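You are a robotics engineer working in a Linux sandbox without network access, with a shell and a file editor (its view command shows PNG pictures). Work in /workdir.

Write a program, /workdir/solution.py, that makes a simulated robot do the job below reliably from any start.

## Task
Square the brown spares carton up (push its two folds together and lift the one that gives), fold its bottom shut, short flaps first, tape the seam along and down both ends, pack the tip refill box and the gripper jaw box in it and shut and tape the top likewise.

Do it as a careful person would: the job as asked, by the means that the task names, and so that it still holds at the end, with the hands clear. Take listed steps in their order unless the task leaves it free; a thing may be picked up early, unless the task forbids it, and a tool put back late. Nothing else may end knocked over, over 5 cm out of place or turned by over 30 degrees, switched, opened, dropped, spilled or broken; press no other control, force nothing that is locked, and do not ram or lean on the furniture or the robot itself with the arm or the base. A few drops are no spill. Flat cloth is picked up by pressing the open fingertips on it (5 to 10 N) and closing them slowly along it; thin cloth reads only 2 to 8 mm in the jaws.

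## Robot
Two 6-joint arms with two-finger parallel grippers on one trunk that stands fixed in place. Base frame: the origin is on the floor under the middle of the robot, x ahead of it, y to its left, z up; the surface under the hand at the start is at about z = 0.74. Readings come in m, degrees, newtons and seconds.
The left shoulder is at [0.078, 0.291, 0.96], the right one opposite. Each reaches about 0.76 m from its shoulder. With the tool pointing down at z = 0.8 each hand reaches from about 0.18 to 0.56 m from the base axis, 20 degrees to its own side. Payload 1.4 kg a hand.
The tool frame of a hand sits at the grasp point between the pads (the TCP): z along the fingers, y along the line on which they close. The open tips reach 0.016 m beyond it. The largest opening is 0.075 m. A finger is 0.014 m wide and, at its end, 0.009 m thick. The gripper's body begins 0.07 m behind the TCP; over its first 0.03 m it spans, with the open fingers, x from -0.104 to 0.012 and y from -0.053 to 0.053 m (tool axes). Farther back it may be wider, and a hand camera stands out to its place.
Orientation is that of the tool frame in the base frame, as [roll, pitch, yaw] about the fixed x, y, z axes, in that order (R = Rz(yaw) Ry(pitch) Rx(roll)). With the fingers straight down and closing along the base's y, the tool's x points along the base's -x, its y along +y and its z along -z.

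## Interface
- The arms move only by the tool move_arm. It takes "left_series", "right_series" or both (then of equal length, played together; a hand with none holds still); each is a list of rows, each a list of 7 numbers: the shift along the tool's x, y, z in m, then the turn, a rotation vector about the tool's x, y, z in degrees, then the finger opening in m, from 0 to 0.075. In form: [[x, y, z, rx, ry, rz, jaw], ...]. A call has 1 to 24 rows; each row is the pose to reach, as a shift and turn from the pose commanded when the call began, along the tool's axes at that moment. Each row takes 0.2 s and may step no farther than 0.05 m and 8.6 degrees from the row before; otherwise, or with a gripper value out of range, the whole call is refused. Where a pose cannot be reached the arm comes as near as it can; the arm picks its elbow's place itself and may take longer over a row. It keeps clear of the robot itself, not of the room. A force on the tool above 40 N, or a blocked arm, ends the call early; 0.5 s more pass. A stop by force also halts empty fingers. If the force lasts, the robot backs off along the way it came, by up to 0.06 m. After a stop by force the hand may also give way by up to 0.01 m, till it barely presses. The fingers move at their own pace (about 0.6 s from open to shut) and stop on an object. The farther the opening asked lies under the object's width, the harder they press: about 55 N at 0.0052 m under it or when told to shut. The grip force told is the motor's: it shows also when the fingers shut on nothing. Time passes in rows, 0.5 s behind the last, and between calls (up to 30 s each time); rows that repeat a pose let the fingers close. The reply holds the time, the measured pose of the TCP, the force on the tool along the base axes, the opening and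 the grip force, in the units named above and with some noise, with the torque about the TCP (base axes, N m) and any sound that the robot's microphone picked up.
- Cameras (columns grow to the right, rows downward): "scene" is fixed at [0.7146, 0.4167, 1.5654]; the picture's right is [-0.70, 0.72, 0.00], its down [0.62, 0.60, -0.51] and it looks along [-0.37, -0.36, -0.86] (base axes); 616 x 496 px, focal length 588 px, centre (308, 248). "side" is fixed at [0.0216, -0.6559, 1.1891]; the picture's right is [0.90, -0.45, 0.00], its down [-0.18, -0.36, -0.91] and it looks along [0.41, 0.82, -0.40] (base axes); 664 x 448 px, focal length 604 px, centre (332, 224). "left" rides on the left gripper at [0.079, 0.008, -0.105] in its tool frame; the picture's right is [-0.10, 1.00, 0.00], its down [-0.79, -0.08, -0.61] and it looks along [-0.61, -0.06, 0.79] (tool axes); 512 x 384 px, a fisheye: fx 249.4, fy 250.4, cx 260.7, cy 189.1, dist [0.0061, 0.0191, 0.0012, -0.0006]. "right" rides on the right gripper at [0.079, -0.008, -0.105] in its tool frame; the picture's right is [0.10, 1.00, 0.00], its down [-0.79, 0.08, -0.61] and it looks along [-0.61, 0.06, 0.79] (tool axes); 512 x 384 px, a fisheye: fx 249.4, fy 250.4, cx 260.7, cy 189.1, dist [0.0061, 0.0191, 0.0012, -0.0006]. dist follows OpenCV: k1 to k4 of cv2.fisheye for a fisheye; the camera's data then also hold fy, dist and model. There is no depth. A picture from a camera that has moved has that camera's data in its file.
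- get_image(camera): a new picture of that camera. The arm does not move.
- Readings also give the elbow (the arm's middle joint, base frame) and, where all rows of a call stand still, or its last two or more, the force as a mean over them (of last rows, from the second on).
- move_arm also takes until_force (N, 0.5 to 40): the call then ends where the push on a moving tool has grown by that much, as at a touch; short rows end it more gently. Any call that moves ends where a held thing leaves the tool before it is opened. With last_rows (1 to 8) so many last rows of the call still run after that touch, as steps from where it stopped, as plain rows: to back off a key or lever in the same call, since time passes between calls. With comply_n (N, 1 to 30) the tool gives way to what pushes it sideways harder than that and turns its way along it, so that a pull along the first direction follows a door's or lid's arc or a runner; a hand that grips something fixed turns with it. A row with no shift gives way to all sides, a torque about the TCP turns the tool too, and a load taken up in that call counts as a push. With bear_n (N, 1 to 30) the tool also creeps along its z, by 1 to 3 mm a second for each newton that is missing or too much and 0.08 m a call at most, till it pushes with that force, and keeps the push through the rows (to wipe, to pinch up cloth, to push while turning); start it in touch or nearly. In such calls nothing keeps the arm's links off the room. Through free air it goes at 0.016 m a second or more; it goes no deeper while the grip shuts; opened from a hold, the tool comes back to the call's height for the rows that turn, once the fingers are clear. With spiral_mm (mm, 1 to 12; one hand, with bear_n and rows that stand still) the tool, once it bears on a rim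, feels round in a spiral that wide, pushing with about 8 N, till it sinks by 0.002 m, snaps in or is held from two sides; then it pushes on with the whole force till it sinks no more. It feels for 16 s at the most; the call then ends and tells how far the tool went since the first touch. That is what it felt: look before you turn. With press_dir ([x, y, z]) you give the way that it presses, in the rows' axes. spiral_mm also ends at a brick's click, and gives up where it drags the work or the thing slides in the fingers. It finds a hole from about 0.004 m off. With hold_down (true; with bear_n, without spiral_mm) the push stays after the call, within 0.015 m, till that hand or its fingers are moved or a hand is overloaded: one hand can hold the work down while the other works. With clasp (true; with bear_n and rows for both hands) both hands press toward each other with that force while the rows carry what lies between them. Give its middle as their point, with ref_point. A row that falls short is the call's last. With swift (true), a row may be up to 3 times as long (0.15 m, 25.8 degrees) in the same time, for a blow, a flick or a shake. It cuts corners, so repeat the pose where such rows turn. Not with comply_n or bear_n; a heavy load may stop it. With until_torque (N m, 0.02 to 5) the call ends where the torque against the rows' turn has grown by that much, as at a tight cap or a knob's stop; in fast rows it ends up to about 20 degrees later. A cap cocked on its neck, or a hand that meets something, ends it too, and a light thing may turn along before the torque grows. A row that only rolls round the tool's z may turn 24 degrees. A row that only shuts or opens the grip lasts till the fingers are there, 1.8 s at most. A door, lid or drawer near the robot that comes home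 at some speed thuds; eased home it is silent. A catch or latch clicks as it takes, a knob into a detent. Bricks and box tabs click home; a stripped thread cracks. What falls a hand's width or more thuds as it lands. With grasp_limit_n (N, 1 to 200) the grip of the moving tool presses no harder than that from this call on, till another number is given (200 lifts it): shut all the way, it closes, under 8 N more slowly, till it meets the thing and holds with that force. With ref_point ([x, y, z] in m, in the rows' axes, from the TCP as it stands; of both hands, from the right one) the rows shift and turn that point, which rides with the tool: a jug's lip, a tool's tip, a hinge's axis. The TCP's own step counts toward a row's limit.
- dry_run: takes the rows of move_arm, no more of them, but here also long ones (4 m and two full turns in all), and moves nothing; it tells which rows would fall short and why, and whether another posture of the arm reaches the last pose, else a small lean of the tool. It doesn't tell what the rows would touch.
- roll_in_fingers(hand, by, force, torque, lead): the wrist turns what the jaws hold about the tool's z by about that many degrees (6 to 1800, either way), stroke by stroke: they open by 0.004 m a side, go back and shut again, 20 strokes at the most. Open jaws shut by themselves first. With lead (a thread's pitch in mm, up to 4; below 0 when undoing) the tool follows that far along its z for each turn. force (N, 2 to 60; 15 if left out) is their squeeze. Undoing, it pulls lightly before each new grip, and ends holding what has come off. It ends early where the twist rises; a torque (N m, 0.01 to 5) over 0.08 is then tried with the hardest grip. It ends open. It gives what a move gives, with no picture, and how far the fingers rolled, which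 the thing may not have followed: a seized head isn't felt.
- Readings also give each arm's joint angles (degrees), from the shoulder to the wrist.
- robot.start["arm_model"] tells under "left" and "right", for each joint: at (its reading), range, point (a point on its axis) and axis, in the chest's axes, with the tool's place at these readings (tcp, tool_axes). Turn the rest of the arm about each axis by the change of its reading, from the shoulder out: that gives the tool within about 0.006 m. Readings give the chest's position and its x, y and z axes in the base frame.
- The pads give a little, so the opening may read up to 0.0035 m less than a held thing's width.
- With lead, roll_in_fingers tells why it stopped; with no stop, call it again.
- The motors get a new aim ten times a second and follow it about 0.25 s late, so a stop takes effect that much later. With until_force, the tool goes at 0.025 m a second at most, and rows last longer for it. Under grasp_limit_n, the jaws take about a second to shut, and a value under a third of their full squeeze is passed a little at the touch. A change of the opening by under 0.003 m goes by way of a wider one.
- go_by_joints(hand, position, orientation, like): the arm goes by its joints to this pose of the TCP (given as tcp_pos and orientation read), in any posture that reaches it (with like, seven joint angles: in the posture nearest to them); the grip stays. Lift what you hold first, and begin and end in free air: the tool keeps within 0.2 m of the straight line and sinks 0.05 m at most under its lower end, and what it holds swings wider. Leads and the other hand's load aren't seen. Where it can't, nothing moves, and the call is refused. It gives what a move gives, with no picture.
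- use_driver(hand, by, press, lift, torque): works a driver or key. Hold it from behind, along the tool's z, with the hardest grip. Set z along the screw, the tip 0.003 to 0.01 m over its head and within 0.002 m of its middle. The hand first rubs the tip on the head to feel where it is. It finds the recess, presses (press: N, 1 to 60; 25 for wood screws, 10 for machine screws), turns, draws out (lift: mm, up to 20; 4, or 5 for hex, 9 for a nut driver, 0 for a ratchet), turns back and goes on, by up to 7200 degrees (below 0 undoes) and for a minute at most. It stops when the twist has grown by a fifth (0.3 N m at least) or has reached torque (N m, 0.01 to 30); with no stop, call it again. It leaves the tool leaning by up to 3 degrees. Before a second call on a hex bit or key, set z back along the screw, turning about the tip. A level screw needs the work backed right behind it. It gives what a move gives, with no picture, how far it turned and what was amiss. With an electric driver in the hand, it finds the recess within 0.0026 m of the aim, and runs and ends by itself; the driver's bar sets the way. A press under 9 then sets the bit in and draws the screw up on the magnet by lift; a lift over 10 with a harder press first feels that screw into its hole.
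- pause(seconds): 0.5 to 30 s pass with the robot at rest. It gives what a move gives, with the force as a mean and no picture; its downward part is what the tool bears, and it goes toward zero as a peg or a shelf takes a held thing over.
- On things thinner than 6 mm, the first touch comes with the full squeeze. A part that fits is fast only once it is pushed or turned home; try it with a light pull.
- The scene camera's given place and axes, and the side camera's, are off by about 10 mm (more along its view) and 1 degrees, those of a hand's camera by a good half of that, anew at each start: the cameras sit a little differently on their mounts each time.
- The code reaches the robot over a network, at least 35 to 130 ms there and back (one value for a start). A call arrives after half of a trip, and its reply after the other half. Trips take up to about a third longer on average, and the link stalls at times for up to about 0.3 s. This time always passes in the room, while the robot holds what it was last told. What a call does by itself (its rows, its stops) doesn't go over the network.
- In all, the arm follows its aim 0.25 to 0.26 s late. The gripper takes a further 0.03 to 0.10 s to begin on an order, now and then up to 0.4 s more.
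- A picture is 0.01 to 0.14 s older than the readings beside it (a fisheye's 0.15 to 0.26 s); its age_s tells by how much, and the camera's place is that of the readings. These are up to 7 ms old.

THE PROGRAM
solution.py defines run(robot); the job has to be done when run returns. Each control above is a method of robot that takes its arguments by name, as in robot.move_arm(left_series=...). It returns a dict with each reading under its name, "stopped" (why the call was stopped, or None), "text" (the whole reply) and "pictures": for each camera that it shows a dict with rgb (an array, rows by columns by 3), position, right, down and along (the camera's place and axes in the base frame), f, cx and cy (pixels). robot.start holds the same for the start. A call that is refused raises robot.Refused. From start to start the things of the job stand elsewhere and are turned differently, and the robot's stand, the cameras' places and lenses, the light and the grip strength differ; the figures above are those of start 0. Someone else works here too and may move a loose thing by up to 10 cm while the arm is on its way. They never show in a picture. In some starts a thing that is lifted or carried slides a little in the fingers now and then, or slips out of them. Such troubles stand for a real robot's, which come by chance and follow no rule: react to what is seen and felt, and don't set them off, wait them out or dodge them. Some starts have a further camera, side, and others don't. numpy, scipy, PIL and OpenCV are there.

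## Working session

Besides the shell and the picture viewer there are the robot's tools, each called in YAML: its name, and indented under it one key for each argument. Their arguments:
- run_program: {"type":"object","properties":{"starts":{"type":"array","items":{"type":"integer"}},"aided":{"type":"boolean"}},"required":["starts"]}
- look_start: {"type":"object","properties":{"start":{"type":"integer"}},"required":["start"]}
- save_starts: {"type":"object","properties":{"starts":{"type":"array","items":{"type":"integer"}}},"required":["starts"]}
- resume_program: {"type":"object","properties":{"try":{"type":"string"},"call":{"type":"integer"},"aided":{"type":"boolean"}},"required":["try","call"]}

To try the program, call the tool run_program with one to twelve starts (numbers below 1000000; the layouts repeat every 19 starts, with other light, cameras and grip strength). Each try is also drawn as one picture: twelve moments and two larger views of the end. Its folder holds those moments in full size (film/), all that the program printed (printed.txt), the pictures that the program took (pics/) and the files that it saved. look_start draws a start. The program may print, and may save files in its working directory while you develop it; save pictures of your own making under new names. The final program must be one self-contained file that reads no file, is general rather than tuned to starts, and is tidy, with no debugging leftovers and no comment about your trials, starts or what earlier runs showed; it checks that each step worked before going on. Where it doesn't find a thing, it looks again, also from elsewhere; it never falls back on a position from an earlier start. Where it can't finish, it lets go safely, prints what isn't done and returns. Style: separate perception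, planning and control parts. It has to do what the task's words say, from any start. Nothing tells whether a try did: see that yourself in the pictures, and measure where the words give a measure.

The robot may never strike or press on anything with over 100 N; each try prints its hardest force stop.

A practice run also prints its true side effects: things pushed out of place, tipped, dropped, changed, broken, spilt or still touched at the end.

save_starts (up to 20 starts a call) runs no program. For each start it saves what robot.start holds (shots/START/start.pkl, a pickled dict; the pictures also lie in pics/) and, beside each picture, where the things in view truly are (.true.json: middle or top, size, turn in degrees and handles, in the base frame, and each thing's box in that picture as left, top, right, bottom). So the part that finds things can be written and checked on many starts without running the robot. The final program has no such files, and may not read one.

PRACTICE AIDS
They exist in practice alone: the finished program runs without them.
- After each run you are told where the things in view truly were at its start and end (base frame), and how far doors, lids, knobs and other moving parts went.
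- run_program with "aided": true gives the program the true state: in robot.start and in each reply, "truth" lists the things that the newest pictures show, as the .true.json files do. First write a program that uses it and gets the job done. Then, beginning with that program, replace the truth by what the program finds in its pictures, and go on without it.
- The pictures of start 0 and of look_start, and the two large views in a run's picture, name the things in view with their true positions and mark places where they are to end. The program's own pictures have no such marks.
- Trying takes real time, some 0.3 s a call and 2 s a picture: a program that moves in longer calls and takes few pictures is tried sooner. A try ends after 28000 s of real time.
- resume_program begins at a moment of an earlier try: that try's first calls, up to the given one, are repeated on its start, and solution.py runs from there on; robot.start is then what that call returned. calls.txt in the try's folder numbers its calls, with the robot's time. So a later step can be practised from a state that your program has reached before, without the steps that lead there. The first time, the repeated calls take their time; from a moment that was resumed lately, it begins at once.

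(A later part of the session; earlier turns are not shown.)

```bash
cd /workdir && sed -n 1,21p s/c_perception.py; sed -n 215,437p s/c_perception.py; sed -n 155,212p s/b_models.py; sed -n 300,345p s/b_models.py
```

```text
# ======================================================================================================
# Perception
# ======================================================================================================

# Hue and saturation are the angle and the length of (log R/G, log G/B), with the table taken as a grey of 120.
# The contrast is the mix of red, green and blue that falls at the edge of a patch.
Colour = namedtuple('Colour', 'hue saturation brightness contrast')
ANY = (-np.inf, np.inf)
COLOURS = {'card': Colour((38, 72), (0.31, 1.1), (28, 999), (1, 0, -1)),
           'tape': Colour((42, 72), (0.62, 1.3), (28, 999), (1, 0, -1)),
           'yellow': Colour((74, 105), (0.2, 9), (28, 999), (1, 0, -1)),
           'blue': Colour((-175, -100), (0.13, 9), (28, 999), (-1, 0, 1)),
           'paper': Colour((0, 110), (0.04, 0.25), (160, 999), (0.5, 0.2, 0)),
           'finger': Colour(ANY, (0, 0.25), (0, 85), (-0.3, -0.3, -0.3))}
LABELLED = ['yellow', 'blue']               # labels put edges within these colours, so the outermost edge counts
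FALLING_ROOM = ((0.17, 0.8), (-0.85, 0.5), (TABLE - 0.01, TABLE + 0.28))    # where a dropped thing may come to rest
VEIL_STEP = 4                               # pixels between the rays that trace what hides a thing




def fit(pictures, things, freedoms, others=(), reach=0.025):
    """Lays the outlines of things on their edges in the pictures.

    freedoms gives for each thing the names of what may change, with how far each is thought to be off.
    The pose of each camera gives way too, as far as its slack allows.
    """
    pictures = [copy.copy(picture) for picture in pictures]
    spreads = np.concatenate([list(free.values()) for free in freedoms] + [p.slack for p in pictures])
    starts = np.cumsum([0] + [len(free) for free in freedoms] + [6] * len(pictures))
    guesses, cameras, state = things, [p.T for p in pictures], np.zeros(len(spreads))
    for span in (reach, reach, reach / 2, reach / 4, 0, 0):
        rows, misses, owners, scales = [], [], [], []
        expected = np.zeros(len(things))
        for i, (thing, free) in enumerate(zip(things, freedoms)):
            marks = marks_of(thing)
            motions = [(marks_of(thing.nudged({name: 1e-3 * far})) - marks) / 1e-3 for name, far in free.items()]
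            for j, picture in enumerate(pictures, len(things)):
                numbers, outward, colours = outline(picture, thing, [*others, *things[:i], *things[i + 1:]])
                if len(numbers) < 4:
                    continue
                distance = np.median(length(marks[numbers] - picture.T[:3, 3]))
                window = int(np.clip(span * picture.focal[0] / distance, 3, 45))
                miss, worth = find_edges(picture, marks[numbers], outward, colours, window)
                row = np.zeros((len(numbers), len(state)))
                for k, motion in enumerate(motions):
                    row[:, starts[i] + k] = (worth * motion[numbers]).sum(axis=1)
                row[:, starts[j]:starts[j + 1]] = camera_effects(picture, marks[numbers], worth)
                seen = np.isfinite(miss)
                expected[i] += len(miss)
                rows.append(row[seen])
                misses.append(miss[seen])
                owners.append(np.full(seen.sum(), i))
                scales.append(np.full(seen.sum(), max(0.7, window / 5)))
        if not rows:
            return Fit(guesses, cameras, expected, expected, np.inf, np.zeros((len(state),) * 2))
        rows, misses, owners, scales = map(np.concatenate, (rows, misses, owners, scales))
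        step, information = robust_step(rows, misses, scales, state)
        state = state + step
        changes = np.split(state * spreads, starts[1:-1])
        things = [guess.nudged(dict(zip(free, change))) for guess, free, change in zip(guesses, freedoms, changes)]
        for picture, T, change in zip(pictures, cameras, changes[len(things):]):
            picture.T = T @ twist(change)
    found = np.bincount(owners[abs(misses - rows @ step) < 1.5], minlength=len(things))
    scatter = length(spreads[:2] * np.sqrt(np.diag(np.linalg.inv(information + np.eye(len(state))))[:2]))
    return Fit(things, [p.T for p in pictures], found, expected, scatter, information / np.outer(spreads, spreads))


def filling(solids):
    """Points within those of some solids that have a colour, and their colours."""
    points, colours = [], []
    for solid, T in solids:
        if solid.colour:
            middle = solid.corners.mean(axis=0)
            for share, every in ((0.92, 3), (0.55, 6)):
                points.append(apply(T, middle + share * (solid.marks[::every] - middle)))
                colours += [solid.colour] * len(points[-1])
    return np.vstack(points), colours


def depth_of(picture, solids):
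    """How far the rays of a picture's grid go before they meet one of some solids."""
    rays = picture.rays(picture.grid.reshape(-1, 2))
    return nearest_solid(solids, picture.T[:3, 3], rays).reshape(picture.veil.shape)


def search(pictures, thing, others, region, yaws, count=3):
    """Tries a resting thing at all places of a region, turned by each yaw; gives where it covers its colours best."""
    cell, border = 0.005, 64
    xs, ys = (np.arange(low - border * cell, high + border * cell, cell) for low, high in region)
    floor = np.stack(np.meshgrid(xs, ys, indexing='ij'), axis=-1).reshape(-1, 2)
    points, colours = filling(thing.solids())
    points = points - thing.T[:3, 3] * [1, 1, 0]
    storey = 0.01 if np.ptp(points[:, 2]) < 0.08 else 0.025
    layers = list(zip(colours, TABLE + storey * np.round((points[:, 2] - TABLE) / storey)))
    maps = {layer: np.zeros((len(xs), len(ys)), np.float32) for layer in layers}
    for picture in pictures:
        hidden = depth_of(picture, solids_of(others))
        veil = np.minimum(picture.veil, hidden)
        evidence = {colour: np.where(cv2.resize(hidden, picture.size) < 9, 0, 1).astype(np.float32)
                    * picture.evidence(colour) for colour in set(colours)}
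        for (colour, height), layer in maps.items():
            spots = np.c_[floor, np.full(len(floor), height)]
            values = sample(evidence[colour], picture.project(spots).reshape(*layer.shape, 2))
            layer += values * picture.sees(spots, veil).reshape(layer.shape)
    scores = np.zeros((len(yaws), len(xs) - 2 * border, len(ys) - 2 * border), np.float32)
    for score, yaw in zip(scores, yaws):
        for layer, (i, j) in zip(layers, border + np.round((points @ rot(Z, yaw).T)[:, :2] / cell).astype(int)):
            score += maps[layer][i:i + score.shape[0], j:j + score.shape[1]]
    places = []
    while len(places) < count and scores.max() > 0.15 * len(points):
        k, i, j = np.unravel_index(scores.argmax(), scores.shape)
        places.append(thing.at(pose(rot(Z, yaws[k]) @ thing.T[:3, :3], [xs[i + border], ys[j + border], 0])))
        scores[abs(wrapped(yaws - yaws[k], thing.period)) < 20, max(i - 5, 0):i + 6, max(j - 5, 0):j + 6] = 0
    return places


def colour_votes(pictures, colour, spots, others):
    """For each of an array of spots, how many pictures show a colour there, less those that don't.

    A colour that another thing explains doesn't count.
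    """
    around, votes, points = solids_of(others), np.zeros(spots.shape[:2]), spots.reshape(-1, 3)
    for picture in pictures:
        explained = depth_of(picture, [(solid, T) for solid, T in around if blends(colour, solid.colour)]) < 9
        shown = np.where(picture.evidence(colour) > 0, 1 - cv2.resize(np.float32(explained), picture.size), -1)
        seen = picture.sees(points, np.minimum(picture.veil, depth_of(picture, around)))
        votes += sample(shown, picture.project(points).reshape(*votes.shape, 2)) * seen.reshape(votes.shape)
    return votes


def search_postures(pictures, thing, others, count=5):
    """Tries a thing at random in any posture and at any height; gives the poses in which it covers its colours best.

    Each try begins with one of the thing's solids where its colour has the most votes. The best tries are
    bettered in small steps.
    """
    cell, chance = 0.007, np.random.default_rng(0)
    low, high = np.array(FALLING_ROOM).T
    shape = ((high - low) / cell).astype(int)
    spots = low + cell * (np.indices(shape).reshape(3, -1).T + 0.5)
    parts = [(solid, T) for solid, T in thing.parts() if solid.colour and solid.half.min() > 0.004]
    votes = [colour_votes(pictures, solid.colour, spots.reshape(shape[0], -1, 3), others).reshape(shape)
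             for solid, _ in parts]
    pivot = np.mean([T[:3, 3] for _, T in parts], axis=0)
    fillings = [filling([part])[0] - pivot for part in parts]

    def merits_of(turns, places):
        merits = 0
        for vote, points in zip(votes, fillings):
            cells = (points @ turns.transpose(0, 2, 1) + places[:, None] - low) / cell - 0.5
            merits += map_coordinates(vote, cells.T, order=0, cval=-len(pictures)).mean(axis=0)
        return merits

    tries = []
    for vote, (solid, T) in zip(votes, parts):
        size = 2 * solid.half / cell
        seeds = np.argsort(-uniform_filter(vote, int(size.min())).ravel())[:int(size.prod())]
        turns = Rotation.from_quat(chance.normal(size=(10000, 4))).as_matrix()
        places = spots[chance.choice(seeds, len(turns))] + turns @ (pivot - T[:3, 3])
        best = np.argsort(-merits_of(turns, places))[:50]
        tries.append((turns[best], places[best]))
    turns, places = map(np.concatenate, zip(*tries))
    for spread in np.geomspace(1, 0.1, 200):
        new_turns = Rotation.from_rotvec(0.3 * spread * chance.normal(size=places.shape)).as_matrix() @ turns
        new_places = places + 0.015 * spread * chance.normal(size=places.shape)
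        better = merits_of(new_turns, new_places) > merits_of(turns, places)
        turns[better], places[better] = new_turns[better], new_places[better]
    found = []
    for k in np.argsort(-merits_of(turns, places)):
        aloft = thing.at(pose(turns[k], places[k]) @ pose(p=-pivot), resting=False)
        if len(found) < count and all(np.greater(apart(aloft.T, other.T), (0.05, 25)).any() for other in found):
            found.append(aloft.at(resting=aloft.corners()[:, 2].min() < TABLE + 0.025))
    return found


def cover(picture, carton, others):
    """How many of the rays that should meet the carton show card, less those that don't."""
    shown = depth_of(picture, carton.solids()) < np.minimum(picture.veil, depth_of(picture, solids_of(others)))
    return (2 * sample(picture.mask('card'), picture.grid) - 1)[shown].sum()


def with_short_flaps(pictures, carton, guesses, others):
    """Short flaps show too few edges to be measured: each gets its first guess, unless another fits clearly better."""
    for flap in product(ENDS, HANDS):
        choices = [carton.at(angles={flap: angle}) for angle in dict.fromkeys(guess.angles[flap] for guess in guesses)]
        carton = choices[0] if len(choices) == 1 else max(choices, key=lambda choice: 12 * (choice is choices[0]) + sum(
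            cover(picture, choice, others) for picture in pictures))
    return carton


def locate(pictures, guesses, others, region=None, turn=180):
    """Finds a thing in the pictures, at one of the guessed poses or else anywhere in a region.

    Gives the thing as it fits best and a verdict: 'seen', 'hidden' if the pictures can't tell, or 'lost';
    or, with the verdict 'glimpsed', a place in the region that deserves a better look.
    """
    def merit(result):
        """Of fits that look alike, the first is preferred, and then the nearest to a guess of the same posture."""
        T = result.things[0].T
        way = min(length((T - guess.T)[:3, 3]) + length((T - guess.T)[2, :3]) for guess in guesses)
        return 2 * result.found[0] - result.expected[0] - 100 * min(way, 0.5) + 15 * (result is results[0])

    def share(result):
        return result.found[0] / max(result.expected[0], 1)

    def try_out(places):
        results.extend(fit(pictures, [place], [place.freedoms()], others) for place in places)

    def in_doubt():
        best = max(results, key=merit)
        return region is not None and (share(best) < 0.75 or best.found[0] < 25)

    results = []
    try_out(guesses)
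    if in_doubt():
        for guess in guesses:
            yaws = np.arange(-min(turn, guess.period / 2), min(turn, guess.period / 2), 6.0)
            try_out(search(pictures, guess, others, region, yaws))
    if in_doubt() and isinstance(guesses[0], Gun) and len(guesses) > 1:
        try_out(search_postures(pictures, guesses[0], others))
        try_out(max(results, key=merit).things)
    best = max(results, key=merit)
    sharp = best.scatter < max(0.009, 2 * min(picture.slack[0] for picture in pictures))
    if best.found[0] >= 25 and share(best) >= best.things[0].plainness and sharp:
        if isinstance(best.things[0], Carton):
            aligned = list(map(Picture.seen_from, pictures, best.cameras))
            return with_short_flaps(aligned, best.things[0], guesses, others), 'seen'
        return best.things[0], 'seen'
    if region is not None and best.found[0] >= 15 and share(best) > 0.4:
        return best.things[0], 'glimpsed'
    return guesses[0], 'lost' if results[0].expected[0] >= 25 and share(results[0]) < guesses[0].plainness else 'hidden'


def seen_grasp(picture, mount, thing, grasp):
    """How a hand truly holds a thing, going by the thing's first solid in that hand's picture."""
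    solid, T = thing.parts()[0]
    held = Thing(thing.name, [(solid, inv(grasp) @ T)]).at(resting=False)
    result = fit([picture.seen_from(mount, (0.001, 0.2))], [held], [IN_FINGERS], reach=0.015)
    return grasp @ inv(result.things[0].T) if result.found[0] >= max(12, 0.55 * result.expected[0]) else grasp


Grip = namedtuple('Grip', 'width force weight balance spheres')


class Thing:
    """Something made of solids, with a pose T and the angles of its hinges."""
    period = 360                            # the turn about the vertical after which it looks the same
    plainness = 0.6                         # the share of its outline that shows at the least

    def __init__(self, name, parts, T=np.eye(4), grip=None):
        self.name, self.T, self.grip, self.angles, self.resting = name, T, grip, {}, True
        self._parts = parts

    def parts(self):
        return self._parts

    def freedoms(self):
        return ON_TABLE if self.resting and self.T[2, 2] > 0.9999 else PROPPED

    def solids(self):
        return [(solid, self.T @ T) for solid, T in self.parts()]

    def bulk(self):
        """The solids that a hand has to keep off as it grasps the thing."""
        return []

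    def corners(self):
        return np.vstack([apply(T, solid.corners) for solid, T in self.solids()])

    def middle(self):
        return np.mean([T[:3, 3] for _, T in self.solids()], axis=0)

    def at(self, T=None, resting=None, angles=()):
        """A copy at another pose or with other angles; one that rests is set down on the table."""
        other = copy.copy(self)
        other.T = self.T if T is None else T
        other.resting = self.resting if resting is None else resting
        other.angles = {**self.angles, **dict(angles)}
        if other.resting:
            other.T = shifted(other.T, Z * (TABLE - other.corners()[:, 2].min()))
        return other

    def moved(self, place):
        """A copy that stands as before, but at another level frame."""
        return self.at(place @ inv(level(self.T[:3, 3], yaw_of(self.T))) @ self.T)

    def fallen(self):
        """The ways in which it may lie after a fall from where it is."""
        return [self.at(level(self.T[:3, 3], yaw_of(self.T)), resting=True)]

    def nudged(self, steps):
        """A copy that is shifted and turned along the base's axes, and bent, by the named steps."""
        step = twist(np.array([steps.get(name, 0.0) for name in IN_FINGERS]))
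        angles = {name: angle + steps[name] for name, angle in self.angles.items() if name in steps}
        return self.at(pose(step[:3, :3] @ self.T[:3, :3], self.T[:3, 3] + step[:3, 3]), angles=angles)


def solids_of(things):
    return [solid for thing in things for solid in thing.solids()]
GUN_SPHERES = np.array(
    [(0, 0, z, 0.013) for z in (-0.018, 0, 0.018)] + [(0.024, 0.014, z, 0.006) for z in (-0.022, 0, 0.022)]
    + [(0.044 + 0.036 * cos(a), 0.113 + 0.036 * sin(a), z, 0.018) for a in range(0, 360, 45) for z in (-0.011, 0.011)]
    + [(0.007, y, z, 0.014) for y in (0.03, 0.06) for z in (-0.016, 0.016)]
    + [(0, y, 0, 0.018) for y in np.linspace(0.17, 0.28, 6)])


class Gun(Thing):
    """Axes: the origin in the roller, x to the side where the tape trails, y to the handle, z along the roller."""

    def __init__(self):
        frame = Solid([(-0.02, -0.095), (-0.005, -0.095), (0.03, 0), (0.025, 0.095), (-0.03, 0.095)], 0.001, None)
        super().__init__('tape gun', [
            (disc(0.054, 0.0495, 'tape'), pose(p=[0.044, 0.113, 0])),
            (disc(0.037, 0.002, 'blue'), pose(p=[0.044, 0.113, 0.026])),
            (block(0.131, 0.0195, 0.0285, 'blue'), pose(axes(Z, HANDLE_WAY), HANDLE)),
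            (block(0.044, 0.06, 0.058), pose(p=[0.008, 0.016, 0])),
            (block(0.03, 0.03, 0.048), pose(p=[0.02, 0.06, 0])),
            (frame, pose(p=[0.02, 0.09, -0.028]))],
            grip=Grip(0.022, 200, 4.3, np.array([0.035, 0.125, 0]), GUN_SPHERES))

    def lies_flat(self):
        """Whether it lies on the table on either face; on the wrong one it slopes a little."""
        return self.resting and abs(self.T[2, 2]) > 0.99

    @property
    def plainness(self):
        return 0.6 if self.lies_flat() else 0.7

    def bulk(self):
        roll, *_, (_, frame) = self.solids()
        return [roll, (block(0.07, 0.224, 0.002), frame)]

    def turned_over(self):
        """A copy that lies on its other face, with the handle where it was."""
        return self.at(self.T @ pose(rot(HANDLE_WAY, 180), HANDLE) @ pose(p=-HANDLE), resting=True)

    def fallen(self):
        flat, = super().fallen()
        return [flat, flat.turned_over()]


def leaflet():
    """A printed sheet that leans back on its stand. Axes: x along its foot, y to its back."""
    return Thing('leaflet', [(block(0.42, 0.306, 0.002, 'paper'), pose(rot(X, 60), [0, -0.02, 0.1325])),
                             (block(0.40, 0.08, 0.18), pose(p=[0, 0.055, 0.09]))], level(NONE, -90))
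```

```bash
cd /workdir && cat s/e_control.py; sed -n 1,26p s/a_geometry.py; sed -n 225,243p runs/092_start97/calls.txt; ls runs/092_start97/pics | grep png | tail -50 | tr '\n' ' '; cat dev.py | head -120; ls t tmp | head -150 | tr '\n' ' '
```

```text
# ======================================================================================================
# Control
# ======================================================================================================

STIFFNESS = np.array([75.0, 85, 80, 10, 12, 10])            # N m for each radian
FRICTION = np.array([0.35, 1.1, 1.0, 1.35, 1.15, 1.35])     # how far each joint trails its command
BACKLASH = np.array([0.15, 0, 0, 0.5, 0.35, 0.65])          # how far each joint trails its reading
SETTLED = np.array([0.17, 0.2, 0.2, 0.4, 0.4, 0.9])
ROW_TIME, ROW_SHIFT, ROW_TURN, ROWS = 0.2, 0.047, 8.2, 24

Load = namedtuple('Load', 'name grasp grip origin')


class Interrupted(Exception):
    """A motion was stopped, or something isn't as expected; the step may be tried again."""


class Arm:
    """What is known of one arm. Commands lead the aim by what the soft joints lose to friction and load."""

    def __init__(self, name, start):
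        self.name = name
        self.kinematics = Kinematics(start['arm_model'][name], np.array(start['chest position']))
        self.offsets, self.load = np.zeros(6), None
        self.read(start)
        self.jaw = JAW_OPEN
        self.forget_command()

    def read(self, reply):
        orientation = Rotation.from_euler('xyz', reply[self.name + '_orientation'], degrees=True).as_matrix()
        self.q_read = np.array(reply[self.name + '_joint angles'])[JOINTS]
        self.read_pose(pose(orientation, reply[self.name + '_tcp_pos']))
        self.width = reply[self.name + '_grip_width']

    def read_pose(self, T):
        self.reading, self.q_read = T, self.kinematics.inverse(T, self.q_read, 3)[0]

    @property
    def q(self):
        return self.q_read + self.offsets - BACKLASH * self.ways

    @property
    def T(self):
        return self.kinematics.forward(self.q)

    def forget_command(self):
        """After a stop the robot's commanded pose is the one that it reads."""
        self.ways, self.wrench, self.trim = np.zeros((3, 6))
        self.commanded, self.aim, self.q_aim = self.reading, self.T, self.q

    def set_offsets(self, offsets):
        self.q_aim, self.offsets = self.q_aim + offsets - self.offsets, offsets
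        self.aim = self.kinematics.forward(self.q_aim)

    def spheres(self, q, whole=False):
        """The arm's spheres in a posture, with those of what it holds."""
        spheres = self.kinematics.spheres(q, self.jaw)[:None if whole else -UPPER_ARM]
        if self.load is None:
            return spheres
        held = placed_spheres(self.kinematics.forward(q) @ inv(self.load.grasp), self.load.grip.spheres)
        return np.vstack([spheres, held])

    def command_for(self, T, wrench):
        """Takes a new aim and gives the pose to command for it."""
        q = self.kinematics.inverse(T, self.q_aim)[0]
        self.ways = np.clip(self.ways + (q - self.q_aim) / 0.4, -1, 1)
        self.q_aim, self.aim, self.wrench = q, T, wrench
        if self.load is not None:
            lever = apply(T @ inv(self.load.grasp), self.load.grip.balance) - T[:3, 3]
            wrench = wrench + np.r_[Z, np.cross(lever, Z)] * self.load.grip.weight
        lead = np.degrees(self.kinematics.jacobian(q)[1].T @ wrench / STIFFNESS) + (FRICTION + BACKLASH) * self.ways
        q = q - self.offsets + lead + self.trim
        return self.kinematics.forward(np.clip(q, self.kinematics.low + 2, self.kinematics.high - 2))

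    def series(self, rows):
        """The rows of move_arm for some pairs of a pose to command and an opening."""
        return [[*untwist(inv(self.commanded) @ T).tolist(), float(np.clip(jaw, 0, JAW_OPEN))] for T, jaw in rows]

    def nudge(self):
        """The pose to command so that the joints make up what they miss; one that turns back is led gently."""
        miss = self.q_aim - self.q
        way = np.where(abs(miss) > SETTLED, np.sign(miss), 0)
        turned_back = np.where(way, -0.45 * FRICTION * way, self.trim)
        self.trim = np.where(way * self.ways > 0.9, self.trim + 0.8 * miss, turned_back)
        self.ways = np.where(way, way, self.ways)
        return self.command_for(self.aim, self.wrench)

    def emptied(self):
        """Whether the load has left the fingers."""
        return self.load is not None and self.width < self.load.grip.width / 2

    def error(self):
        """How far the fingertips are from their aim."""
        return apply(self.T, 0.014 * Z) - apply(self.aim, 0.014 * Z)


class Rig:
    """Moves both arms through aims."""

    def __init__(self, robot):
        self.robot, self.sounds, self.adrift, self.chance = robot, '', set(), np.random.default_rng(0)
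        self.arms = {hand: Arm(hand, robot.start) for hand in HANDS}

    def _take(self, reply):
        self.sounds += str(reply.get('heard', ''))
        for arm in self.arms.values():
            arm.read(reply)

    def heard(self):
        """The sounds since this was last asked."""
        sounds, self.sounds = self.sounds, ''
        return sounds

    def move(self, left=None, right=None, speed=0.15, turn=None, rows=1, hold=0, by_joints=False, **options):
        """Takes each hand through its poses or aims in step with the other; every leg lasts so many rows or more."""
        paths = {hand: list(map(as_aim, path if isinstance(path, list) else [path]))
                 for hand, path in zip(HANDS, (left, right)) if path is not None}
        turn = turn or np.clip(40 * speed, 2, 6)
        plan = {hand: [] for hand in paths}
        for i in range(max(map(len, paths.values()))):
            legs = {hand: self._leg(self.arms[hand], path[min(i, len(path) - 1)], by_joints)
                    for hand, path in paths.items()}
            count = max(rows, *(int(np.ceil(max(shift / speed / ROW_TIME, bend / turn, change / 4) - 0.01))
                                for _, shift, bend, change in legs.values()))
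            for hand, (along, *_) in legs.items():
                arm = self.arms[hand]
                plan[hand] += [(arm.command_for(*along(k / count)), arm.jaw) for k in range(1, count + 1)]
        self._play({hand: steps + steps[-1:] * hold for hand, steps in plan.items()}, **options)
        for arm in self.arms.values():
            if arm.emptied():
                raise Interrupted(f'the {arm.load.name} slipped from the fingers')

    def move_both(self, pairs, **options):
        self.move(*map(list, zip(*pairs)), **options)

    @staticmethod
    def _leg(arm, aim, by_joints):
        """A function that gives pose and wrench on the way to an aim; that way's length, turn and change of force."""
        start, first, q = arm.aim, arm.wrench, arm.q_aim
        end = start if aim.T is None else aim.T
        last = np.r_[aim.force, np.cross(end[:3, :3] @ aim.at, aim.force)]
        shift, bend = apart(start, end)
        swing = arm.kinematics.solve(end, q)[0] - q if by_joints else np.zeros(6)
        if aim.jaw is not None:
            arm.jaw = aim.jaw
        if shift > 0.004 or bend > 2:
            arm.trim = np.zeros(6)

        def along(share):
            T = arm.kinematics.forward(q + swing * share) if by_joints and share < 1 else between(start, end, share)
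            return T, first + (last - first) * share

        return along, shift, max(bend, abs(swing).max()), length((last - first)[:3])

    def _play(self, plan, **options):
        rows, before = {hand: [] for hand in plan}, {hand: self.arms[hand].commanded for hand in plan}
        for steps in zip(*plan.values()):
            spans = [apart(before[hand], T) for hand, (T, _) in zip(plan, steps)]
            count = int(max(max(shift / ROW_SHIFT, bend / ROW_TURN) for shift, bend in spans)) + 1
            for hand, (T, jaw) in zip(plan, steps):
                rows[hand] += [(between(before[hand], T, k / count), jaw) for k in range(1, count + 1)]
                before[hand] = T
        for first in range(0, max(map(len, rows.values())), ROWS):
            parts = {hand: rows[hand][first:first + ROWS] for hand in rows}
            try:
                reply = self.robot.move_arm(**{hand + '_series': self.arms[hand].series(part)
                                               for hand, part in parts.items()}, **options)
            except self.robot.Refused as refusal:
                return self._ended_early(list(plan), f'refused: {refusal}')
            for hand, part in parts.items():
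                self.arms[hand].commanded = part[-1][0]
            self._take(reply)
            if reply['stopped'] or 'out of reach' in reply['text']:
                return self._ended_early(list(plan), reply['stopped'])

    def _ended_early(self, hands, stop):
        """Goes on from where the hands are, which is only roughly what is commanded, if they all but got to their aims.

        A loaded arm at rest lags so far that the robot may take it for blocked.
        """
        miss = max(length(self.arms[hand].error()) for hand in hands)
        lagging = stop and 'blocked;' in stop and not any(arm.wrench.any() for arm in self.arms.values())
        for hand in HANDS if stop else hands:
            self.arms[hand].forget_command()
            self.adrift.add(hand)
        if 'now the measured one' not in (stop or ''):
            self.anchor()
        if miss > (0.025 if lagging else 0.015) or stop and not lagging:
            raise Interrupted(stop or 'a pose was out of reach')

    def anchor(self):
        """Where a commanded pose is in doubt, commands the hand's aim outright."""
        for arm in map(self.arms.get, sorted(self.adrift)):
            T = arm.command_for(arm.aim, arm.wrench)
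            orientation = Rotation.from_matrix(T[:3, :3]).as_euler('xyz', degrees=True)
            try:
                self._take(self.robot.go_by_joints(hand=arm.name, position=T[:3, 3].tolist(),
                                                   orientation=orientation.tolist(),
                                                   like=np.insert(arm.q_read, 2, 0).tolist()))
            except self.robot.Refused:
                continue
            arm.commanded = T
            self.adrift.remove(arm.name)

    def settle(self, *hands):
        """Nudges free hands till they are within 2 mm of their aims."""
        for _ in range(3):
            plan = {arm.name: [(arm.nudge(), arm.jaw)] for arm in map(self.arms.get, hands)
                    if length(arm.error()) > 0.002}
            if plan:
                self._play(plan)

    def travel(self, space, left=None, right=None):
        """Takes the hands to their aims through free air, one after the other."""
        goals = {hand: as_aim(aim) for hand, aim in zip(HANDS, (left, right)) if aim is not None}
        goals = {hand: aim for hand, aim in goals.items()
                 if aim.jaw is not None or not np.allclose(aim.T, self.arms[hand].aim)}
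        self.anchor()
        while goals:
            routes = {}
            for hand, aim in goals.items():
                arm = self.arms[hand]
                arm.jaw = arm.jaw if aim.jaw is None else aim.jaw
                routes[hand] = route(arm, self.arms[OTHER[hand]], aim.T, space, self.chance)
                if routes[hand][0] <= 0:
                    break
            hand = min(routes, key=lambda name: routes[name][0])
            del goals[hand]
            self.move(**{hand: routes[hand][1]}, speed=0.15 if self.arms[hand].load else 0.2, by_joints=True,
                      hold=int(not goals))
        self.adrift.update(hand for hand, aim in zip(HANDS, (left, right))
                           if aim is not None and length(self.arms[hand].error()) > 0.016)
        self.anchor()

    def pause(self, seconds):
        self._take(self.robot.pause(seconds=seconds))
"""Squares up a flat carton, shuts and tapes its bottom, packs two boxes in it, and shuts and tapes its top.

The file has six parts: geometry, models of the robot and the things, perception, planning, control and
the job that ties them together. Lengths are in metres, angles in degrees and forces in newtons.
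"""
import copy
from collections import namedtuple
from contextlib import suppress
from functools import lru_cache
from itertools import product

import cv2
import numpy as np
from scipy.ndimage import map_coordinates, uniform_filter
from scipy.optimize import least_squares
from scipy.spatial.transform import Rotation


# ======================================================================================================
# Geometry
# ======================================================================================================

X, Y, Z = np.eye(3)
NONE = np.zeros(3)


225 402.6 s get_image
226 402.8 s get_image
227 402.9 s get_image
228 404.9 s move_arm
229 408.3 s move_arm
230 412.9 s pause
231 415.0 s move_arm
232 417.6 s move_arm
233 420.9 s move_arm
234 420.9 s get_image
235 421.2 s get_image
236 421.3 s get_image
237 425.0 s move_arm
238 427.8 s move_arm
239 427.9 s get_image
240 428.0 s get_image
241 428.2 s get_image
242 428.2 s get_image
243 430.1 s move_arm
225_left.png 226_right.png 232_scene.png 233_left.png 234_right.png 247_scene.png 248_left.png 249_right.png 255_scene.png 256_left.png 257_right.png 264_scene.png 265_left.png 266_right.png 269_scene.png 270_left.png 271_right.png 272_right.png 282_right.png 289_scene.png 290_left.png 291_left.png 292_right.png 294_scene.png 295_left.png 296_right.png 306_scene.png 307_left.png 311_right.png 316_scene.png 317_left.png 318_right.png 320_scene.png 321_left.png 322_right.png 341_scene.png 342_left.png 343_right.png 346_scene.png 347_left.png 348_right.png 350_scene.png 351_left.png 352_right.png 355_scene.png 356_left.png 357_right.png 360_scene.png 361_left.png 362_right.png 

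# ---- DEV ----
import pickle, sys, time, glob, os, re
np.set_printoptions(precision=1, suppress=True, linewidth=200)
LOG = open('log.txt', 'w')
def where():
    f, out = sys._getframe(1), []
    while f:
        if isinstance(f.f_locals.get('self'), Workplace) and f.f_code.co_name not in ('attempt', '<lambda>', 'find_', '<listcomp>'):
            out.append(f'{f.f_code.co_name}:{f.f_lineno - JOB0}')
        f = f.f_back
    return '<'.join(out[:2])
def log(*a, loud=False):
    print(f'[{SPY.n}]', *a, file=LOG, flush=True)
    if loud: print(f'[{SPY.n}]', *a)
def mm(v): return np.round(1000 * np.asarray(v)).astype(int)
class Spy:
    def __init__(s, robot):
        s.robot, s.start, s.Refused, s.n, s.t, s.truth, s.job, s.looks = robot, robot.start, robot.Refused, 0, robot.start['t'], {}, None, 0
        s.last, s.moved = robot.start, 0
    def __getattr__(s, name):
        def call(**kw):
            s.n += 1
            r = getattr(s.robot, name)(**kw); s.t = r.get('t', s.t)
            for t in r.get('truth', ()): s.truth[t['name'].replace('brown spares carton', 'c').strip()] = dict(t, n=s.n)
            if name != 'get_image': s.last = r; s.moved = s.n
            return r
        return call
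def true_thing(thing):
    t = {k: v for k, v in SPY.truth.items() if v['n'] >= SPY.moved}
    if thing.name == CARTON:
        best = None
        if thing.angles['wall'] < 5 and 'c' in t: return thing.laid(level(t['c']['centre'], wrapped(t['c']['yaw'] + 90, 180) - 90), 2)
        for flip in (0, 1):
            nm = lambda w: FACING[w] if flip else w
            ends = dict(zip(ENDS, ('top', 'bottom') if flip else ('bottom', 'top'))); A = {}
            for w in ('left', 'right', 'back'):
                if f'c {w} wall' in t: A['wall'] = t[f'c {w} wall']['now'] if (w != 'back') != flip else 180 - t[f'c {w} wall']['now']
            names = []
            for w in ('front', 'back', 'left', 'right'):
                names.append('c' if nm(w) == 'front' else f'c {nm(w)} wall')
                for e in ENDS:
                    names.append(f'c {nm(w)} {ends[e]} flap')
                    if names[-1] in t: A[e, w] = t[names[-1]]['now']
            c = thing.at(np.eye(4), False, A); pairs = [(T[:3, 3], t[n]['centre']) for (_, T), n in zip(c.solids(), names) if n in t]
            if len(pairs) < 4: return None
            P, Q = map(np.array, zip(*pairs)); R = Rotation.align_vectors(Q - Q.mean(0), P - P.mean(0))[0].as_matrix()
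            c = c.at(pose(R, Q.mean(0) - R @ P.mean(0)))
            if best is None or apart(c.T, thing.T)[1] < apart(best.T, thing.T)[1]: best = c
        return best
    g = t.get('blue tape gun' if thing.name == GUN else thing.name)
    if g is None: return None
    if thing.name == GUN:
        a = thing.T[:3, :3] @ [-0.03, 0.09, 0]; b = np.array(g['handles'][0]) - g['centre']
        R = Rotation.align_vectors([unit(b)], [unit(a)])[0].as_matrix() @ thing.T[:3, :3]
        return thing.at(pose(R, np.array(g['centre']) - R @ [0.031, 0.147, 0]), False)
    if thing.name == LEAFLET: return thing.at(level(g['centre'], g['yaw']))
    return thing.at(level(g['centre'], yaw_of(thing.T) + wrapped(g['yaw'] - yaw_of(thing.T), 180)), False)
def tell(t):
    s = f'{mm(t.T[:3, 3])} y{yaw_of(t.T):.0f}'
    if t.name == CARTON:
        s += f" up{t.T[2, 2]:.1f} w{t.angles['wall']:.0f} " + ' '.join(','.join(f'{t.angles[e, w]:.0f}' for w in WALLS) for e in ENDS)
    return s
class Keeper(pickle.Pickler):
    def persistent_id(s, o):
        if o is SPY: return 'SPY'
        if isinstance(o, type) and globals().get(o.__name__) is o and o.__module__ == Job.__module__: return o.__name__
class Loader(pickle.Unpickler):
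    def persistent_load(s, n): return globals()[n]
def keep(name, o):
    with open(name, 'wb') as f: Keeper(f).dump(o)
_init = Picture.__init__
def init(self, *a): _init(self, *a); self.args = a
Picture.__init__ = init
_locate = locate
def locate(pictures, guesses, others, *a):
    t0 = time.process_time(); thing, verdict = _locate(pictures, guesses, others, *a); t0 = time.process_time() - t0
    true = true_thing(thing); r = LASTFIT.get(id(thing)); SPY.looks += 1; LASTFIT.clear()
    keep(f'look{SPY.looks:03d}.pkl', dict(pictures=[p.args for p in pictures], guesses=guesses, others=others, more=a, thing=thing, true=true, where=where(), truth=SPY.truth))
    s = f'L{SPY.looks} {where()} {thing.name} {verdict} ' + (f'{r.found[0]:.0f}/{r.expected[0]:.0f} s{min(99, 1000 * r.scatter):.1f} ' if r else '') + f'{t0:.0f}s {tell(thing)}'
    if true:
        true = true.at(getattr(SPY.job, 'bias', np.eye(4)) @ true.T, False)
        s += f' err {mm((thing.T - true.T)[:3, 3])} {apart(thing.T, true.T)[1]:.1f}' + (' true' + tell(true).split(' up')[1][4:] if thing.name == CARTON and true.angles['wall'] > 5 else '')
    log(s); return thing, verdict
LASTFIT = {}; _fit = fit
def fit(*a, **k):
    r = _fit(*a, **k); LASTFIT[id(r.things[0])] = r; return r
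_calibrate = calibrate
def calibrate(kin, mounts, sightings, carton):
    r = _calibrate(kin, mounts, sightings, carton); true = true_thing(r[2]); keep('calib.pkl', (mounts, sightings, carton, true))
    if true: SPY.job.bias = r[2].T @ inv(true.T)
    log('calib', ''.join(s.camera[0].upper() if s.q is None else s.camera[0] for s in sightings), *r[0].values(), *[untwist(inv(mounts[k]) @ r[1][k]) * [1e3, 1e3, 1e3, 1, 1, 1] for k in mounts], 'err', true and mm((r[2].T - true.T)[:3, 3]))
    return r
MOVES = []
_play = Rig._play
def play(self, plan, **k):
    try: _play(self, plan, **k)
    finally:
        x = [l for l in SPY.last['text'].split('\n') if not l.startswith(('left_', 'right_', 'chest', 't:', 'left joints', 'right joints', 'stop'))]
        log(' ', where(), *[f"{h[0]} e{mm(a.error())} w{1000 * a.width:.0f} F{np.round(SPY.last[h + '_ft_force']).astype(int)}" for h in plan for a in [self.arms[h]]], *x, truth_now())
        w = where().split(':')[0]
        MOVES.extend(dict(n=SPY.n, h=h, w=where(), q=a.q, aim=a.q_aim, ways=a.ways, trim=a.trim, wrench=a.wrench, load=a.load and a.load.name, F=SPY.last[h + '_ft_force'], rows=len(plan[h])) for h in plan for a in [self.arms[h]])
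        if w in globals().get('WATCH', {}):
            for cam in WATCH[w]:
                try: cv2.imwrite(f'w{SPY.n:04d}_{cam}.jpg', SPY.robot.get_image(camera=cam)['pictures'][cam]['rgb'][..., ::-1]); SPY.n += 1
                except Exception: pass
def truth_now():
    if CARTON not in SPY.job.things: return ''
    t = true_thing(SPY.job.things[CARTON].at(resting=False, angles={'wall': max(6, SPY.job.things[CARTON].angles['wall'])}))
    if t is None: return ''
    T = getattr(SPY.job, 'bias', np.eye(4)) @ t.T
    s = f"| {mm(T[:3, 3])} y{yaw_of(T):.0f} r{np.degrees(np.arctan2(T[2, 1], T[2, 2])):.0f} p{np.degrees(np.arcsin(T[2, 0])):.0f} w{t.angles['wall']:.0f} " + ','.join(f"{t.angles['upper', w]:.0f}" for w in WALLS)
    same, SPY.told = s == SPY.__dict__.get('told', ''), s
    return '' if same else s
Rig._play = play
_route = route
def route(*a, **k):
    r = _route(*a, **k)
    if r[0] > 0.005: log('route lack', a[0].name, mm(r[0]), where())
t: a.py boxes.py cal.py deep.py drift.py dry.py dry2.py dry3.py ends.py ends_b.py ends_r.py env.py f1.py f2.py g1.py g2.py hold.py lay.py mock.py p1.py p2.py p3.py q25.py q26.py q27.py q28.py q29.py q30.py q31.py q32.py reach.py roll.py sheet.py station.py tails.py tapef.py trace.py unroll.py  tmp: a.png all.png b.png c.png cal.pkl cal17.pkl cal3.py cal4.py cal5.py calib1.pkl calib12.pkl col.py conv.py dims.py dry.py e.py env.py flip1.py found.pkl fx.npy gun.py gun_067_start33.pkl gun_067_start35.pkl hand1.py low.pkl m1.txt m2.txt mc.py mc1.txt mc2.txt q.py q2.py rest.py scan1.py scan10.py scan11.py scan12.py scan13.py scan14.py scan15.py scan16.py scan2.py scan3.py scan4.py scan5.py scan6.py scan7.py scan8.py scan9.py swinging_over.py t1.py t2.py top.py trace_s.txt trace_s_bak16.txt x.py 
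```

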